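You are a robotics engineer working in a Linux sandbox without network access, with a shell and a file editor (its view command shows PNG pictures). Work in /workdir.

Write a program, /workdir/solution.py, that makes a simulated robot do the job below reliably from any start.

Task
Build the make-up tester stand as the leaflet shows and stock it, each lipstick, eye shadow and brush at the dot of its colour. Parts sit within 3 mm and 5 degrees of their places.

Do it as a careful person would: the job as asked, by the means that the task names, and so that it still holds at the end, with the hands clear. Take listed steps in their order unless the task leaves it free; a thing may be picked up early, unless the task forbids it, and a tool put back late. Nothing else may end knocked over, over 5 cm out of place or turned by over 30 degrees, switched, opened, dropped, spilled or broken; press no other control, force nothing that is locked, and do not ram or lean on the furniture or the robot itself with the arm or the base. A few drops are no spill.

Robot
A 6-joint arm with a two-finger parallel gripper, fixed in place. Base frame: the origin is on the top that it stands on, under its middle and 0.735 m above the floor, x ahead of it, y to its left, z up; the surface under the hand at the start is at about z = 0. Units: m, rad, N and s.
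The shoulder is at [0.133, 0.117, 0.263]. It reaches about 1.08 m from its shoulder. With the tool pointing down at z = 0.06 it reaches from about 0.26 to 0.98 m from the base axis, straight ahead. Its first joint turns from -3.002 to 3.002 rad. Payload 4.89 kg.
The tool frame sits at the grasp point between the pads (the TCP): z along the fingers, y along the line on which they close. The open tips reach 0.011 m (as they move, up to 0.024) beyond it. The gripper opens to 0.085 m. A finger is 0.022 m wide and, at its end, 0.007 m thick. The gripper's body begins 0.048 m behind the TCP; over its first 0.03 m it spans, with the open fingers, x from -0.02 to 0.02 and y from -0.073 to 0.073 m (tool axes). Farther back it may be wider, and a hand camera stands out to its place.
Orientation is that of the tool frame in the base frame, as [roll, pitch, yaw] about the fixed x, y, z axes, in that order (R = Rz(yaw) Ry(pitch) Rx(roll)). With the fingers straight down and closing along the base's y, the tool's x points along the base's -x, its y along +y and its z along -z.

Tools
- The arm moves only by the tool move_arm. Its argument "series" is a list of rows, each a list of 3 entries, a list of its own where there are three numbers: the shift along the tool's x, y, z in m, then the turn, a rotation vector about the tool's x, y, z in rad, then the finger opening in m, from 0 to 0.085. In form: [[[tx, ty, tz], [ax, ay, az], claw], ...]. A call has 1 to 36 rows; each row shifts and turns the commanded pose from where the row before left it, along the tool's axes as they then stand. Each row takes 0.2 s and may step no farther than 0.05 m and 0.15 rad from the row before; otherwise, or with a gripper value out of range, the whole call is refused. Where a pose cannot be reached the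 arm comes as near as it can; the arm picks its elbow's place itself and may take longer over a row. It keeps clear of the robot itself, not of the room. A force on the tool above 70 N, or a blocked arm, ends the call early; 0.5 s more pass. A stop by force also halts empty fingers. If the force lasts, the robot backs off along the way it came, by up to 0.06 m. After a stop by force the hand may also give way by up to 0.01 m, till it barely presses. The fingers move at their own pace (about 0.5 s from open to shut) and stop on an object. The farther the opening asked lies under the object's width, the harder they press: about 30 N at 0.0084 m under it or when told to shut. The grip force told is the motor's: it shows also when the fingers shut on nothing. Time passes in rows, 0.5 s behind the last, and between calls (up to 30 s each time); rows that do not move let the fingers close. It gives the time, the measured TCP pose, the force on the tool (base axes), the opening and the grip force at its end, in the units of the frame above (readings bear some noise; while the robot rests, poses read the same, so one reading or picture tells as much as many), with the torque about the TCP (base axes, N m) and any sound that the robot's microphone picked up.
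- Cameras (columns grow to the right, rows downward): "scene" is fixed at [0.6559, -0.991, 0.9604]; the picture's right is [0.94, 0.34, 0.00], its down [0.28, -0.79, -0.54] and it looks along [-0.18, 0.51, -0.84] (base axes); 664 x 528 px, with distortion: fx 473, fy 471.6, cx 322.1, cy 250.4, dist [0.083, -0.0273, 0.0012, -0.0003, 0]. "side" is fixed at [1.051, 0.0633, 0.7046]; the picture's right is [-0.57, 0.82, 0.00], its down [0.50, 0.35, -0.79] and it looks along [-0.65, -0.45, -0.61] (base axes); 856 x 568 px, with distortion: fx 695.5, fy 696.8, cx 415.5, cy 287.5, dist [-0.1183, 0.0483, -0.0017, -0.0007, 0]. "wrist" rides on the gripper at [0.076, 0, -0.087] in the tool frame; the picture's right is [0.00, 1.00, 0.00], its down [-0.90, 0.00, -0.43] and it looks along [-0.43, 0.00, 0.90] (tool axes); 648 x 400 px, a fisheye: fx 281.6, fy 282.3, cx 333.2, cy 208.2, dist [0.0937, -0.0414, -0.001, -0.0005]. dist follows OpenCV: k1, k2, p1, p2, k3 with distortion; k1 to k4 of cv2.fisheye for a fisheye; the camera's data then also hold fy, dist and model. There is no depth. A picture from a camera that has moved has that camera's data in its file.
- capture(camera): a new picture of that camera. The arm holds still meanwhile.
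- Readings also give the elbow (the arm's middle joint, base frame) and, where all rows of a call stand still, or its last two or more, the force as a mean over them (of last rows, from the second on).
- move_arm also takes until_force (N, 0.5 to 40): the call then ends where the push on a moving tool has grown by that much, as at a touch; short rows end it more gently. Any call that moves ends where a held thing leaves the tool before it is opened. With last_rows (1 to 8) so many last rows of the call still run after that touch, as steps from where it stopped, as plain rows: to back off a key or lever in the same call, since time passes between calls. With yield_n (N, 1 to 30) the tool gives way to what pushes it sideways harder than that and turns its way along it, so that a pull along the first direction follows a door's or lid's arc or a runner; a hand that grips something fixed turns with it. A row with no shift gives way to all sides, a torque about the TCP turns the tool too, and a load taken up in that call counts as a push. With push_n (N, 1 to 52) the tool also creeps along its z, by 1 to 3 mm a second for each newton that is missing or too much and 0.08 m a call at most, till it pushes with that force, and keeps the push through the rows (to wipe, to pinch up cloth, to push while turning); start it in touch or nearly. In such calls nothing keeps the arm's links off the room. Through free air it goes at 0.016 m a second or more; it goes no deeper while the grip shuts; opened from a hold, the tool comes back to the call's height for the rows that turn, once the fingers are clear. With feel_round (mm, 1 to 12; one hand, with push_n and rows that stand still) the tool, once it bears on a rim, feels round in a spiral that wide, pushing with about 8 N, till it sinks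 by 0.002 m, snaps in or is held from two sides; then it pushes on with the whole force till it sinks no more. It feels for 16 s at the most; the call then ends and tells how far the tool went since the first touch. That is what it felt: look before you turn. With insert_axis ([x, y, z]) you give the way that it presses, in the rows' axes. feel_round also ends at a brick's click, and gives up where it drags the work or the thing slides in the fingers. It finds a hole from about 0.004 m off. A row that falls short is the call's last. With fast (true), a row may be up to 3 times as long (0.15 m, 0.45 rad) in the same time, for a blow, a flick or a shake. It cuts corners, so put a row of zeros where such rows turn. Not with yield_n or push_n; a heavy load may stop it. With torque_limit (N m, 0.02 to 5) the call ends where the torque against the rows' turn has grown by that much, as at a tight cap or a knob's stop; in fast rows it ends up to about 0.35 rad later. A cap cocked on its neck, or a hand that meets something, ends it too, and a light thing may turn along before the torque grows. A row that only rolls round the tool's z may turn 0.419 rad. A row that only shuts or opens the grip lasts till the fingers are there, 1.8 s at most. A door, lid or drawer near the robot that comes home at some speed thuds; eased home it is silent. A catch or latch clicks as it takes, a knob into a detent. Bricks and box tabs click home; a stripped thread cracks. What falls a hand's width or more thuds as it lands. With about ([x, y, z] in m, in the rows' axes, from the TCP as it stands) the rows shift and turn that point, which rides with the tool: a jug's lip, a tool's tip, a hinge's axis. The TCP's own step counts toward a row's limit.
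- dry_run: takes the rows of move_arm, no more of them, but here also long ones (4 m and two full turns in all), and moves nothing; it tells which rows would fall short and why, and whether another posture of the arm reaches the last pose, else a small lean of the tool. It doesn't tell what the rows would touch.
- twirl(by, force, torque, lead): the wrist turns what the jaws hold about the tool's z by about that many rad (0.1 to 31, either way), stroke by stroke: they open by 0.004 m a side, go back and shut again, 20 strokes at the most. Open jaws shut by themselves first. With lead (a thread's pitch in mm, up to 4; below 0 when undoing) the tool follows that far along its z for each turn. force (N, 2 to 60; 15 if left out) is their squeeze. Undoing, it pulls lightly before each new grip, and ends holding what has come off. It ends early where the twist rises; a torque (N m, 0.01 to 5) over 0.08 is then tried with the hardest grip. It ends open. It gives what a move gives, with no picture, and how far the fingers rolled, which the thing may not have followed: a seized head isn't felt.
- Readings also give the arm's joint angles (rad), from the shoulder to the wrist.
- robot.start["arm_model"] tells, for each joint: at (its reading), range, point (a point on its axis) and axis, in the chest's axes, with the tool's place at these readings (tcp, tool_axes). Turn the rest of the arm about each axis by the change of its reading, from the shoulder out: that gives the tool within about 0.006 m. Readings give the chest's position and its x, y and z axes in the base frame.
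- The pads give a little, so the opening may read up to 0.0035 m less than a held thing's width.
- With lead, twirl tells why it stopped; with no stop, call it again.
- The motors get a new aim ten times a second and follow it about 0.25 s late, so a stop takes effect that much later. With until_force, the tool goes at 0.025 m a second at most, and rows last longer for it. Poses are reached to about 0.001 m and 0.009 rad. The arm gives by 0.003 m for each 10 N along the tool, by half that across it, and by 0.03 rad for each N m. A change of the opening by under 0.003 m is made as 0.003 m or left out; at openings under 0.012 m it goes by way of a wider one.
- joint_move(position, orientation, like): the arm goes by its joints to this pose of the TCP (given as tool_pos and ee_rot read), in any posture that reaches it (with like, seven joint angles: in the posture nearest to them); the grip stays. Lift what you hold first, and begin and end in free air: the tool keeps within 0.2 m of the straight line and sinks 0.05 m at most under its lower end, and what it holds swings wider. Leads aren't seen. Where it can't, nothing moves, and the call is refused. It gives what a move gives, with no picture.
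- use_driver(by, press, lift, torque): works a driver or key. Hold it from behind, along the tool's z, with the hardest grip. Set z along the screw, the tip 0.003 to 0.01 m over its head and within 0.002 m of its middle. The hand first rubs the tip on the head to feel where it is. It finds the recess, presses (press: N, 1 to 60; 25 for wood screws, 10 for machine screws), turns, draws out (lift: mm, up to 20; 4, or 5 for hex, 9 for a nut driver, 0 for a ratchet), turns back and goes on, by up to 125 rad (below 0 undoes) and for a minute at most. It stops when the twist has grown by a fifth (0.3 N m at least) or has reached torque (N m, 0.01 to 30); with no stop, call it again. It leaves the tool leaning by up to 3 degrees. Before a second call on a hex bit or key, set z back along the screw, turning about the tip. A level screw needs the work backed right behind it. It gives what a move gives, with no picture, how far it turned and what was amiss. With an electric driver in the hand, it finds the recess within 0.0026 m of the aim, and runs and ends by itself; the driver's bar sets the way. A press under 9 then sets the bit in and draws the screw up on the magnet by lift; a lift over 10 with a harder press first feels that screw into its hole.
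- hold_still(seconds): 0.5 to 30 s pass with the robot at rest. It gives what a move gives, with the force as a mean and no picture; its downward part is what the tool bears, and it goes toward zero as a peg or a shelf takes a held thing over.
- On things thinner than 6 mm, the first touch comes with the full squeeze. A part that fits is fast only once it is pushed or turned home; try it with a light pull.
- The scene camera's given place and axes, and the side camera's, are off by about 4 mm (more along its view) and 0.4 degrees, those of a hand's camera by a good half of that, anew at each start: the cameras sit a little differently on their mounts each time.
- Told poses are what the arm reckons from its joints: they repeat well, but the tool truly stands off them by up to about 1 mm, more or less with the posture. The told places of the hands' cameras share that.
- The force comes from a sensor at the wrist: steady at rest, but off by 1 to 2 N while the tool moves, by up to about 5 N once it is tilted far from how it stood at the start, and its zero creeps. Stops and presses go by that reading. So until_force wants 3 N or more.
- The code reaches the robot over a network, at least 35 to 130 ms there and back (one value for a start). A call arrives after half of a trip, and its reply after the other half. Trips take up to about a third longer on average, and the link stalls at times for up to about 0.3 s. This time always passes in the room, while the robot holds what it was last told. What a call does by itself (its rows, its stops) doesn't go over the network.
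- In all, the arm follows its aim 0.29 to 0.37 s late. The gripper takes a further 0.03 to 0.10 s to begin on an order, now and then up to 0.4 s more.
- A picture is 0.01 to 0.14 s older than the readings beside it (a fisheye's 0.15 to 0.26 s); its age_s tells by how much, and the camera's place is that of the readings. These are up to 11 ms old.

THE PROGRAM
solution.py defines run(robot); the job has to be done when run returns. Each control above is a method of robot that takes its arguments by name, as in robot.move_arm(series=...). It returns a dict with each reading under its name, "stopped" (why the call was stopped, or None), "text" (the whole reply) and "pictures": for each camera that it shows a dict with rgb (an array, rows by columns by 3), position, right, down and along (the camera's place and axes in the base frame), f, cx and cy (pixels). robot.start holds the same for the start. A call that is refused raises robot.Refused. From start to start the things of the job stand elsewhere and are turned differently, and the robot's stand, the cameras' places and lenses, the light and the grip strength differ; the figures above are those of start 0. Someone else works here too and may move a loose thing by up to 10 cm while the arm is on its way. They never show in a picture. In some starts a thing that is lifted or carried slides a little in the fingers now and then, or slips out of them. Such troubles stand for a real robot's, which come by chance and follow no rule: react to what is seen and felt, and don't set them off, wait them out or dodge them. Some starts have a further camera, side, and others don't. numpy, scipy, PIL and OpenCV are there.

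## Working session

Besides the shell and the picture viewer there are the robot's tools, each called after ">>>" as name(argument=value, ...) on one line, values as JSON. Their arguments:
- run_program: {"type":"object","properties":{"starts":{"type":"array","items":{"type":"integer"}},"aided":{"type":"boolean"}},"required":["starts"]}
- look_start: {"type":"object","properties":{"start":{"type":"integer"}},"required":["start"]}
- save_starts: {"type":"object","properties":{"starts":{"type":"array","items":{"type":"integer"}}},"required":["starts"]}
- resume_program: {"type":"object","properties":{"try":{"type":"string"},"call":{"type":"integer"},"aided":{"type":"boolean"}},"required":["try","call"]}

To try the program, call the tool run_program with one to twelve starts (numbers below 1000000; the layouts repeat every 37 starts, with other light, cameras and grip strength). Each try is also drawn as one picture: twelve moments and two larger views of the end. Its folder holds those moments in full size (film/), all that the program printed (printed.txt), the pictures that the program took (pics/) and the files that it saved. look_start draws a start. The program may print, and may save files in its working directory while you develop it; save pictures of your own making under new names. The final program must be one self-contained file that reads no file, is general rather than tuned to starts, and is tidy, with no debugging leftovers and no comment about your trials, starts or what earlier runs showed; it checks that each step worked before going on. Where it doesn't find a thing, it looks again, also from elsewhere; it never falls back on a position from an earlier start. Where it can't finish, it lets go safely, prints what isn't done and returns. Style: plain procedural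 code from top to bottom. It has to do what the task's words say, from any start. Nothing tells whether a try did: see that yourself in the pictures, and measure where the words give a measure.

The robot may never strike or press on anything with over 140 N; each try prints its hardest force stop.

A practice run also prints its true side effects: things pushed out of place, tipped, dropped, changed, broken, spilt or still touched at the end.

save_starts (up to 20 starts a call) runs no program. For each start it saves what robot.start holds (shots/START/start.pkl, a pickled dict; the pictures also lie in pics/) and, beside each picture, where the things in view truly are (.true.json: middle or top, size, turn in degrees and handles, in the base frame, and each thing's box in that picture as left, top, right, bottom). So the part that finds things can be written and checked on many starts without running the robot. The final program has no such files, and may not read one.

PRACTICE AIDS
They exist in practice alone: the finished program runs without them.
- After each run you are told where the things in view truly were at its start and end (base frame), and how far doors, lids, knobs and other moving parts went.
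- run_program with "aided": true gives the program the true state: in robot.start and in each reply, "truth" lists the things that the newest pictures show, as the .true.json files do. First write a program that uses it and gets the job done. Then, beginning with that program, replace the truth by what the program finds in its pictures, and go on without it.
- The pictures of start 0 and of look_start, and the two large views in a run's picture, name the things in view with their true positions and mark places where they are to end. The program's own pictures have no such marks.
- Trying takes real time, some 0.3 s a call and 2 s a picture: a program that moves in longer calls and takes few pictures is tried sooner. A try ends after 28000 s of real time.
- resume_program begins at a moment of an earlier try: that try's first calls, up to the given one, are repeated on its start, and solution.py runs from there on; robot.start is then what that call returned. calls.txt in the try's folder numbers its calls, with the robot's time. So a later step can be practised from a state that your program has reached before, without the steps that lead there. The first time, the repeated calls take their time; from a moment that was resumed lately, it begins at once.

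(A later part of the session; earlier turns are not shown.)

```bash
sed -n 1,520p /tmp/final_check.py
```

```text
"""Build the make-up tester stand and stock it.

The steps follow the leaflet: riser, lipsticks, eye shadows, posts, mirror, header, brushes.
Every part is found in the hand camera's pictures, looked at again just before it is gripped,
measured in the fingers, felt into its seat and then looked at once more.

Lengths are in metres, except in the tables of shapes, which are in millimetres.
A pose is a 4 x 4 matrix in the robot's base frame. A part's origin is the middle of its foot.
"""
from itertools import groupby, islice, permutations, product
from types import SimpleNamespace

import cv2
import numpy as np
from scipy.ndimage import maximum_filter1d
from scipy.optimize import least_squares, linear_sum_assignment
from scipy.spatial.transform import Rotation

MM = 0.001
X, Y, Z = np.eye(3)


# ------------------------------------------------------------------ geometry

def turn(vector):
    return cv2.Rodrigues(np.array(vector, float))[0]


def turn_of(matrix):
    return Rotation.from_matrix(matrix).as_rotvec()


def pose_of(position=(0, 0, 0), axes=np.eye(3)):
    pose = np.eye(4)
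    pose[:3, :3] = axes
    pose[:3, 3] = position
    return pose


def upright(x, y, z, yaw=0.0):
    return pose_of((x, y, z), turn(Z * yaw))


def shifted(pose, shift):
    return pose_of(pose[:3, 3] + shift, pose[:3, :3])


def inverse(pose):
    return pose_of(-pose[:3, 3] @ pose[:3, :3], pose[:3, :3].T)


def carried(pose, points):
    return np.asarray(points) @ pose[:3, :3].T + pose[:3, 3]


def yaw_of(pose):
    return np.arctan2(pose[1, 0], pose[0, 0])


def is_upright(pose):
    return pose[2, 2] > 0.95


def length(vectors):
    return np.linalg.norm(vectors, axis=-1)


def unit(vectors):
    return vectors / np.maximum(length(vectors), 1e-12)[..., None]


def wrapped(angle, period=2 * np.pi):
    return (angle + period / 2) % period - period / 2


def angle_between(a, b):
    return np.arccos(np.clip(unit(a) @ unit(b), -1, 1))


def circle(count):
    """Unit vectors all round the z axis."""
    angles = (np.arange(count) + 0.5) * 2 * np.pi / count
    return np.stack([np.cos(angles), np.sin(angles), 0 * angles], 1)


# ------------------------------------------------------------------ blocks
# A block is [middle, nine numbers of its axes, half sizes, radius of the edges along its z].

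NOTHING = np.empty((0, 16))


def block(x, y, z, radius=0.0):
    """A block from its spans in millimetres; a single number stands for a span about zero."""
    spans = np.array([(-s / 2, s / 2) if np.isscalar(s) else sorted(s) for s in (x, y, z)], float) * MM
    return np.r_[spans.mean(1), np.eye(3).ravel(), np.ptp(spans, axis=1) / 2, radius * MM]


def rod(width, z):
    return block(width, width, z, width / 2)


def block_parts(blocks):
    """Middle, axes, the half sizes without the rounding, and the radius."""
    axes = blocks[..., 3:12].reshape(blocks.shape[:-1] + (3, 3))
    return blocks[..., :3], axes, blocks[..., 12:15] - blocks[..., 15:] * (1, 1, 0), blocks[..., 15:]


def placed(pose, blocks):
    """Blocks carried to a pose, or to each of many poses."""
    pose, blocks = np.asarray(pose)[..., None, :, :], np.asarray(blocks)
    middles = (pose[..., :3, :3] @ blocks[:, :3, None])[..., 0] + pose[..., :3, 3]
    axes = (pose[..., :3, :3] @ block_parts(blocks)[1]).reshape(middles.shape[:-1] + (9,))
    return np.concatenate([middles, axes, np.broadcast_to(blocks[:, 12:], middles.shape[:-1] + (4,))], -1)


def extent(blocks, ways):
    """How far blocks reach out from their middles in some directions."""
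    _, axes, core, radius = block_parts(blocks)
    local = np.abs(ways @ axes)
    return (local * core[..., None, :]).sum(-1) + radius * np.hypot(local[..., 0], local[..., 1])


def bottom_of(blocks):
    return (blocks[:, 2] - extent(blocks, Z[None])[:, 0]).min()


def nearest_in(blocks, points):
    middle, axes, core, radius = block_parts(blocks)
    local = ((points - middle)[..., None, :] @ axes)[..., 0, :]
    inside = np.clip(local, -core, core)
    over = (local - inside) * (1, 1, 0)
    return middle + (axes @ (inside + unit(over) * np.minimum(length(over)[..., None], radius))[..., None])[..., 0]


def block_points(blocks, step):
    """Points all over the faces of some blocks."""
    points = []
    for b in blocks:
        spans = [np.linspace(-h, h, int(np.ceil(2 * h / step)) + 1) for h in b[12:15]]
        grid = np.stack(np.meshgrid(*spans), -1).reshape(-1, 3)
        grid = grid[(np.abs(grid) > b[12:15] - 1e-9).any(1)]
        points.append(nearest_in(b, b[:3] + grid @ block_parts(b)[1].T))
    return np.vstack(points)


def clearance(first, second, most=0.03):
    """For each of several sets of blocks, its least distance from the blocks of the second; negative if they meet."""
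    apart_boxes = (np.abs(first[..., :, None, :3] - second[..., None, :, :3])
                   - extent(first, np.eye(3))[..., :, None, :] - extent(second, np.eye(3))[..., None, :, :])
    which, i, j = np.nonzero(apart_boxes.max(-1) < most)
    a, b = first[which, i], second[j] if second.ndim == 2 else second[which, j]
    sides_a, sides_b = (block_parts(s)[1].swapaxes(1, 2) for s in (a, b))
    ways, on_a = [sides_a, sides_b, np.cross(sides_a[:, :, None], sides_b[:, None]).reshape(-1, 9, 3)], a[:, :3]
    for _ in range(3):
        on_b = nearest_in(b, on_a)
        on_a = nearest_in(a, on_b)
        ways.append((on_a - on_b)[:, None])
    ways = np.concatenate(ways, 1)
    ways = np.where(length(ways)[..., None] > 1e-6, unit(ways), Z)
    gaps = np.abs(np.einsum("pwi,pi->pw", ways, a[:, :3] - b[:, :3])) - extent(a, ways) - extent(b, ways)
    least = np.full(len(first), most)
    np.minimum.at(least, which, gaps.max(1, initial=-1))
    return least


def hidden_by(blocks, points, eye, grow=0.0):
    """Which points lie in or behind some blocks as seen from the eye."""
    blocks, hidden, ways = np.reshape(blocks, (-1, 16)), np.zeros(len(points), bool), eye - points
    share = np.clip(((blocks[:, :3] - eye) @ -ways.T) / (ways ** 2).sum(1), 0, 1)
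    miss = ((blocks[:, :3] - eye) ** 2).sum(1)[:, None] + share * (share * (ways ** 2).sum(1)
                                                                   + 2 * (blocks[:, :3] - eye) @ ways.T)
    i, j = np.nonzero(miss < (length(blocks[:, 12:15])[:, None] + 0.002) ** 2)
    middle, axes, core, _ = block_parts(blocks[i])
    start, way = (((v[:, None] @ axes)[:, 0]) for v in (points[j] - middle, ways[j]))
    way[np.abs(way) < 1e-9] = 1e-9
    half = blocks[i, 12:15] + grow
    enter, leave = np.sort([(-half - start) / way, (half - start) / way], 0)
    flat = (way[:, :2] ** 2).sum(1)
    near = -(start * way)[:, :2].sum(1) / flat
    chord = np.sqrt(np.maximum(near ** 2 - ((start[:, :2] ** 2).sum(1) - half[:, 0] ** 2) / flat, 0))
    is_round = core[:, :2].max(1) < 1e-9
    enter[is_round, :2], leave[is_round, :2] = (near - chord)[is_round, None], (near + chord)[is_round, None]
    hidden[j[np.maximum(enter.max(1), 0) < np.minimum(leave.min(1), 1)]] = True
    return hidden


# ------------------------------------------------------------------ shapes
# An edge point is [place, direction, normal of one face, normal of the other face].

def line_edge(a, b, face, other, step=3.0):
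    a, b = np.array(a, float), np.array(b, float)
    count = max(2, int(length(b - a) / step))
    share = (np.arange(count)[:, None] + 0.75) / (count + 0.5)
    return np.hstack([(a + share * (b - a)) * MM, np.tile(np.r_[unit(b - a), face, other], (count, 1))])


def ring_edge(x, y, z, radius, face=Z, outward=False, count=20):
    out = circle(count)
    faces = np.tile(face, (count, 1)) * 1.0
    return np.hstack([(out * radius + (x, y, z)) * MM, np.cross(Z, out), faces, out if outward else faces])


def rim_edge(corners, z, step=3.0, face=Z):
    """The outline of a figure on a level face."""
    pairs = zip(corners, corners[1:] + corners[:1])
    return np.vstack([line_edge((*a, z), (*b, z), face, face, step) for a, b in pairs])


def rectangle(x, y, long, wide):
    return [(x + i * long / 2, y + j * wide / 2) for i, j in ((-1, -1), (1, -1), (1, 1), (-1, 1))]


def box_edges(long, wide, high, step=4.0, least=8):
    half, middle, edges = np.array([long, wide, high]) / 2, Z * high / 2, []
    for along, first, second in ((X, Y, Z), (Y, Z, X), (Z, X, Y)):
        reach = along * (half - 1.0)
        for i in (-1, 1):
            for j in (-1, 1):
                at = middle + (i * first + j * second) * half
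                edges.append(line_edge(at - reach, at + reach, i * first, j * second,
                                       min(step, 2 * length(reach) / least)))
    return np.vstack(edges)


def shape_of(blocks, edges, profile=(), balls=(), opaque=None):
    """A round thing's profile holds stretches of (height, radius), its balls are (height, radius, half length).

    The opaque blocks hide the shape's own edges.
    """
    return SimpleNamespace(blocks=np.array(blocks), edges=np.vstack(edges), profile=profile, balls=np.array(balls) * MM,
                           opaque=np.array(blocks if opaque is None else opaque))


# The base, seen from its front: x to the right, y to the back.
BASE_TOP = 22.5
WELL_FLOOR = 16.5
ROW_X = -22.0
RISER_HOLES = [-82.5 + 33 * i for i in range(6)]
WELLS = [(-102.0 + 51 * i, -56.0) for i in range(5)]
LIPSTICK_DOTS = [(ROW_X + x, -19.0) for x in RISER_HOLES]
POST_HOLES = [(ROW_X - 82, 63.0), (ROW_X + 82, 63.0)]
BRUSH_HOLES = [(110.0, -10.0), (110.0, 26.0), (110.0, 62.0)]
BRUSH_DOTS = [(125.5, y) for _, y in BRUSH_HOLES]


def base_shape():
    edges = [ring_edge(x, y, BASE_TOP, 6.1) for x, y in LIPSTICK_DOTS]
    edges += [ring_edge(x, y, WELL_FLOOR, 7.8) for x, y in WELLS[:4]]
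    edges += [ring_edge(x, y, BASE_TOP, 4.8) for x, y in BRUSH_DOTS]
    edges += [ring_edge(x, y, BASE_TOP, 5.4) for x, y in BRUSH_HOLES]
    edges += [rim_edge(rectangle(x, y, 18.2, 14), BASE_TOP, 2.0) for x, y in POST_HOLES]
    return shape_of([block(270, 164, (0, BASE_TOP), 10)], edges, opaque=NOTHING)


def riser_shape():
    edges = [ring_edge(x, 0, 27.5, 9.5, count=24) for x in RISER_HOLES] + [box_edges(200, 30, 27.2)]
    return shape_of([block(200, 30, (0, 28))], edges)


def lipstick_shape():
    edges = [ring_edge(0, 0, 0, 8.7, -Z, True), ring_edge(0, 0, 40.3, 8.7, Z, True),
             ring_edge(0, 0, 40.3, 7.2, 0 * Z, True), ring_edge(0, 0, 52.4, 7.2, Z, True),
             ring_edge(0, 0, 52.4, 5.8, 0 * Z, True)]
    profile = [[(1, 8.7), (39, 8.7)], [(41, 7.2), (52, 7.2)], [(53, 5.8), (61, 5.8)]]
    case = [rod(18, (0, 40)), rod(14.6, (40, 52.5))]
    return shape_of(case + [rod(12, (52.5, 68)), rod(7, (68, 72))], edges, profile, [(61.5, 5.8, 10.1)],
                    case + [rod(12, (52.5, 65))])


def shadow_shape():
    edges = [ring_edge(0, 0, 0, 18, -Z, True, 36), ring_edge(0, 0, 17.2, 18, Z, True, 48),
             ring_edge(0, 0, 17.6, 15.2, count=48)]
    return shape_of([rod(36, (0, 18))], edges, [[(1, 18), (16.5, 18)]])


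def post_shape():
    side = [(9, -6.8), (9, -2.8), (4, -2.8), (4, 2.8), (9, 2.8), (9, 6.8)]
    edges = [rim_edge(side + [(-x, -y) for x, y in side], 134.7, 1.0)]
    for i, j in product((-1, 1), (-1, 1)):
        edges += [line_edge((9 * i, 6.8 * j, 2), (9 * i, 6.8 * j, 132), X * i, Y * j, 4.0),
                  line_edge((9 * i, 2.8 * j, 0), (9 * i, 6.8 * j, 0), -Z, X * i, 1.0),
                  line_edge((0, 6.8 * j, 0), (9 * i, 6.8 * j, 0), -Z, Y * j, 2.0)]
    return shape_of([block(18, 14, (0, 135))], edges)


def mirror_shape():
    return shape_of([block(154, 4, (0, 103))], [box_edges(154, 3.6, 103)])


def header_shape():
    sockets = [rim_edge(rectangle(x, 0, 18.6, 14.4), 0, 2.0, -Z) for x in (-82, 82)]
    return shape_of([block(200, 23, (0, 31))], [box_edges(200, 23, 30.8, 5.0, 14)] + sockets)


def brush_shape(ferrule, head, half, tall):
    """A handle, a ferrule that widens to this width, and a head of this width and half length."""
    edges = [ring_edge(0, 0, 0, 5.1, -Z, True, 16), ring_edge(0, 0, 81.2, 5.1, 0 * Z, True, 16),
             ring_edge(0, 0, 101.5, ferrule / 2, 0 * Z, True, 16)]
    profile = [[(1, 5.1), (80, 5.1)], [(82, 5.1), (100.5, ferrule / 2)],
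               [(102.5, ferrule / 2 + 0.2), (tall - half - 3, 0.465 * head)]]
    stem = [rod(10.3, (0, 84)), rod(ferrule, (84, 102))]
    return shape_of(stem + [rod(0.75 * head, (102, tall)), rod(head, (107, tall - 6))], edges, profile,
                    [(tall - half, head / 2, half)], stem + [rod(0.8 * head, (tall - 1.6 * half, tall - 0.4 * half))])


HOLDERS = {"post": [block(28, 28, (-4, 21))], "brush": [rod(31, (-4, 21))], "mirror": [block(110, 20, (-4, 18))]}


def tip_reach(gap):
    """How far the finger tips stand out beyond the TCP at this opening."""
    return 0.011 + np.sqrt(0.0575 ** 2 - (gap / 2 - 0.0055) ** 2) - 0.044


def hand_blocks(gap):
    """The hand in the tool frame. The two pads come first."""
    side, tip = gap / 2 / MM, tip_reach(gap) / MM
    knuckle = 64 + 0.25 * side
    blocks = [block(22, (s * side, s * (side + 7.5)), (tip - 37.5, tip)) for s in (-1, 1)]
    for s in (-1, 1):
        blocks += [block(15, (s * (side + 5), s * (side + 13)), (tip - 38, tip - 16)),
                   block(27, (s * (side + 1), s * (side + 31)), (tip - 56, tip - 37)),
                   block(38, (s * (0.5 * side + 6), s * (0.5 * (side + 31 + knuckle))), (tip - 72, tip - 50))]
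    return np.array(blocks + [block(40, 2 * knuckle, (-98, -58)), block(40, 56, (-60, -48)), rod(82, (-298, -86)),
                              block((36, 98), 30, (-127, -84)), block((-60, -36), 38, (-127, -80))])


# The leaflet's frame lies in its sheet: x along the lower edge, z up the sheet, y to its back.
LEAFLET_LEAN = pose_of(axes=turn(-X * np.radians(30)))


def leaflet_shape():
    def frame(x0, x1, z0, z1):
        corners = [(x0, 0, z0), (x1, 0, z0), (x1, 0, z1), (x0, 0, z1)]
        return [line_edge(a, b, -Y, -Y, 6.0) for a, b in zip(corners, corners[1:] + corners[:1])]

    edges = frame(-210, 210, 3, 303) + frame(45, 159, 14, 80) + frame(51, 134, 67, 77) + frame(51, 134, 45, 58)
    foot = placed(inverse(LEAFLET_LEAN), [block(422, (2, 200), (0, 4))])
    return shape_of([block(422, (0, 4), (0, 305)), foot[0]], edges, opaque=NOTHING)


# ------------------------------------------------------------------ the things of the job

LIPSTICK_COLOURS = {"beige": [(222, 178, 128), (242, 196, 168)], "pink": [(234, 144, 148), (244, 168, 180)],
                    "orange": [(236, 136, 88), (250, 162, 140)], "red": [(202, 62, 45), (238, 80, 78)],
                    "purple": [(140, 84, 112), (195, 90, 164)], "brown": [(122, 90, 60), (172, 108, 80)]}
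SHADOW_COLOURS = {"blue": (150, 186, 246), "teal": (125, 243, 238), "green": (190, 243, 140),
                  "yellow": (248, 228, 178), "grey": (243, 236, 232)}
BRUSH_COLOURS = {"eye": (64, 106, 160), "blush": (214, 134, 150), "bronzer": (40, 33, 29)}
BRUSH_SIZES = {"eye": (10, 10.4, 6.4, 114.5), "blush": (12.4, 17.6, 10, 125), "bronzer": (14.4, 24.6, 14, 134)}
HOLE, GOLD, HAIR = (11, 5, 4), (140, 98, 43), (148, 110, 85)
SALMON, PAPER = (240, 182, 168), (240, 234, 218)
DARK_LINE = None
BARS = ("riser", "header")


def spots(colour, width, points):
    """Points of a thing that show a colour, in patches of about this width."""
    return SimpleNamespace(colour=colour, width=width * MM, points=np.array(points, float).reshape(-1, 3) * MM)


def on_axis(*heights):
    return [(0, 0, z) for z in heights]


def resting(shape, axes):
    """The pose in which a shape lies on the ground at the origin when it is turned like this."""
    return pose_of(-Z * bottom_of(placed(pose_of(axes=axes), shape.blocks)), axes)


def make_thing(name, kind, shape, looks, period, falls=(), seat=None):
    """The period is the turn about its z axis that leaves the thing the same; 0 for a round thing."""
    return SimpleNamespace(name=name, kind=kind, shape=shape, looks=looks, period=period, seat=seat,
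                           rests=[np.eye(4)] + [resting(shape, axes) for axes in falls],
                           points=block_points(shape.blocks, 0.007), pose=None, last=None, holder=NOTHING,
                           members=[], shades=None, failed_grips=[], lost=False, done=False, seen=False)


def make_leaflet():
    discs = [(80, 115, 175), (60, 155, 140), (110, 155, 60), (222, 182, 62)]
    looks = [spots(c, 15, (59 + 21.5 * i, 0, 24)) for i, c in enumerate(discs)]
    looks += [spots((218, 145, 112), 12, [(x, 0, 72) for x in (58, 80, 105, 128)]),
              spots((85, 70, 55), 14, [(-70, 0, 237), (-40, 0, 231), (55, 0, 51), (130, 0, 51)]),
              spots((125, 122, 112), 25, [(x, 0, 286) for x in range(-185, 135, 40)]),
              spots(PAPER, 200, [(x, 0, z) for x in (-180, -20, 20, 185) for z in (25, 70)]
                    + [(x, 0, 300) for x in (-190, -100, 0, 100, 190)])]
    leaflet = make_thing("leaflet", "leaflet", leaflet_shape(), looks, 2 * np.pi)
    leaflet.rests = [LEAFLET_LEAN]
    return leaflet


def make_base():
    wells = [(135, 175, 235), (110, 228, 222), (178, 225, 125), (244, 215, 150)]
    dots = [(240, 205, 175), (246, 175, 185), (248, 165, 120), (240, 115, 110), (180, 115, 175), (175, 130, 105)]
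    looks = [spots(c, 15, (*at, WELL_FLOOR)) for c, at in zip(wells, WELLS)]
    looks += [spots(c, 12, (*at, BASE_TOP)) for c, at in zip(dots, LIPSTICK_DOTS)]
    looks += [spots((125, 118, 105), 14, [(*at, BASE_TOP) for at in POST_HOLES + BRUSH_HOLES]),
              spots(PAPER, 200, [(x, y, BASE_TOP) for x in (-128, 90) for y in (-30, 40, 74)])]
    return make_thing("base", "base", base_shape(), looks, 2 * np.pi)


def make_stand(base, built):
    """The base with some parts built on it, as one thing."""
    stand = make_base()
    stand.members = [base] + built
    for part in built:
        stand.shape.edges = np.vstack([stand.shape.edges, part.shape.edges + np.r_[part.seat[:3, 3], np.zeros(9)]])
        stand.shape.opaque = np.vstack([stand.shape.opaque, placed(part.seat, part.shape.opaque)])
        for i, at in enumerate(WELLS[:4]):
            if length(part.seat[:2, 3] / MM - at) < 1:
                stand.looks[i] = spots(part.looks[0].colour, 30, carried(part.seat, part.looks[0].points) / MM)
    return stand


def make_parts():
    """The parts in the leaflet's order, each with its seat in the base's frame."""
    def seat(at, height):
        return upright(at[0] * MM, at[1] * MM, height * MM)

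    side, face = turn(Y * np.pi / 2), turn(X * np.pi / 2)
    looks = [spots(HOLE, 19, [(x + dx, 0, 26) for x in np.roll(RISER_HOLES, 3) for dx in (0, -3, 3)])]
    parts = [make_thing("riser", "riser", riser_shape(), looks, np.pi, [face, side], seat((ROW_X, 8), 16.8))]
    for (name, (case, stick)), x in zip(LIPSTICK_COLOURS.items(), RISER_HOLES):
        looks = [spots(case, 17, on_axis(20, 5, 12, 28, 35)), spots(stick, 12, on_axis(56, 60, 64, 69))]
        parts.append(make_thing(name + " lipstick", "lipstick", lipstick_shape(), looks, 0, [side],
                                seat((ROW_X + x, 8), 30)))
    for (name, colour), at in zip(SHADOW_COLOURS.items(), WELLS):
        looks = [spots(colour, 30, np.vstack([np.zeros(3), circle(6) * 11]) + Z * 18),
                 spots(DARK_LINE, 4, circle(12) * 16.7 + Z * 16)]
        parts.append(make_thing(name + " eye shadow", "shadow", shadow_shape(), looks, 0, seat=seat(at, 17)))
    for name, at in zip(("left post", "right post"), POST_HOLES):
        looks = [spots(GOLD, 18, on_axis(80, 32, 45, 60, 95, 110, 122, 130))]
        parts.append(make_thing(name, "post", post_shape(), looks, np.pi, [side, face], seat(at, 4.8)))
    parts.append(make_thing("mirror", "mirror", mirror_shape(), [], np.pi, seat=seat((ROW_X, 63), BASE_TOP)))
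    looks = [spots(SALMON, 22, [(0, 0, 16)] + [(x, y, z) for x in (-93, -60, -25, 25, 60, 93)
                                               for y, z in ((-7, 10), (7, 10), (0, 25))])]
    parts.append(make_thing("header", "header", header_shape(), looks, np.pi, [face, side], seat((ROW_X, 63), 128.3)))
    for (name, colour), at in zip(BRUSH_COLOURS.items(), BRUSH_HOLES):
        _, head, _, tall = size = BRUSH_SIZES[name]
        looks = [spots(colour, 11, on_axis(55, 30, 42, 66, 76)), spots(HAIR, head, on_axis(106, tall - 7))]
        parts.append(make_thing(name + " brush", "brush", brush_shape(*size), looks, 0, [side], seat(at, 5)))
    return parts


# ------------------------------------------------------------------ pictures

def evened(colours):
    """Colours on a scale on which the grain is about the same in the dark and in the light."""
    return 16 * np.sqrt(colours + 8)


def slopes_of(image):
    """For each pixel, the products of the colours' slopes along its row and its column."""
    across, down = (cv2.Sobel(evened(image), -1, i, 1 - i, scale=1 / 8) for i in (1, 0))
    return np.stack([(across ** 2).sum(2), (across * down).sum(2), (down ** 2).sum(2)], 2)


def squares(ways):
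    """The factors that turn the products of slopes into the squared slope along a direction."""
    return np.stack([ways[..., 0] ** 2, 2 * ways[..., 0] * ways[..., 1], ways[..., 1] ** 2], -1)


def make_view(picture, mount=np.eye(4), hand=NOTHING, load=NOTHING):
    """A picture with its camera, and the blocks of the hand and its load that stand before it.

    The mount is the hand camera's measured offset from its told place.
    """
    told = pose_of(picture["position"], np.array([picture["right"], picture["down"], picture["along"]]).T)
    image = cv2.GaussianBlur(np.asarray(picture["rgb"], np.float32), (0, 0), 0.6)
    view = SimpleNamespace(image=image, tones=tones(image), slopes=slopes_of(image), maps={},
                           told=told, pose=told @ mount, hand=hand, load=load,
                           focal=np.array([picture["f"], picture.get("fy", picture["f"])]),
                           middle=np.array([picture["cx"], picture["cy"]]),
                           dist=np.array(picture.get("dist", np.zeros(5)), float),
                           fisheye=picture.get("model") == "fisheye", clear=np.zeros(image.shape[:2], np.float32))
    view.clear[2:-2, 2:-2] = 1
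    for b in np.vstack([hand, load]):
        pixels = project(view, block_points([b], 0.01))
        pixels = pixels[pixels[:, 0] > -999]
        if len(pixels) > 2:
            cv2.fillConvexPoly(view.clear, cv2.convexHull(np.int32(pixels)), 0)
    return view


def project(view, points):
    """Pixels of points; those outside the lens's field come out far off the picture."""
    x, y, z = np.moveaxis((points - view.pose[:3, 3]) @ view.pose[:3, :3], -1, 0)
    k, radius = view.dist, np.maximum(np.hypot(x, y), 1e-12)
    angle = np.arctan2(radius, z)
    if view.fisheye:
        a = angle ** 2
        scale = angle * (1 + a * (k[0] + a * (k[1] + a * (k[2] + a * k[3])))) / radius
        flat = np.stack([x * scale, y * scale], -1)
    else:
        x, y = x / np.maximum(z, 1e-6), y / np.maximum(z, 1e-6)
        a = np.minimum(x * x + y * y, 4)
        scale = 1 + a * (k[0] + a * (k[1] + a * k[4]))
        flat = np.stack([x * scale + 2 * k[2] * x * y + k[3] * (a + 2 * x * x),
                         y * scale + 2 * k[3] * x * y + k[2] * (a + 2 * y * y)], -1)
    return np.where(angle[..., None] < (1.04 if view.fisheye else 0.8), flat * view.focal + view.middle, -1000.0)


def sample(image, pixels):
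    flat = pixels.reshape(-1, 2).astype(np.float32)
    padded = np.vstack([flat, np.zeros((1024 - len(flat) % 1024, 2), np.float32)]).reshape(-1, 1024, 2)
    values = cv2.remap(image, padded, None, cv2.INTER_LINEAR, borderMode=cv2.BORDER_REPLICATE)
    return values.reshape((-1,) + image.shape[2:])[:len(flat)].reshape(pixels.shape[:-1] + image.shape[2:])


def in_picture(view, pixels, border=3):
    high, wide = view.image.shape[:2]
    return ((pixels > border) & (pixels < (wide - 1 - border, high - 1 - border))).all(-1)


def in_sight(view, points, screens):
    """Which points the view shows, with the hand, its load and some blocks in the way."""
    screens = np.vstack([screens, view.hand, view.load])
    return in_picture(view, project(view, points)) & ~hidden_by(screens, points, view.pose[:3, 3], 0.0008)


# ------------------------------------------------------------------ fitting a shape to the edges in pictures
```

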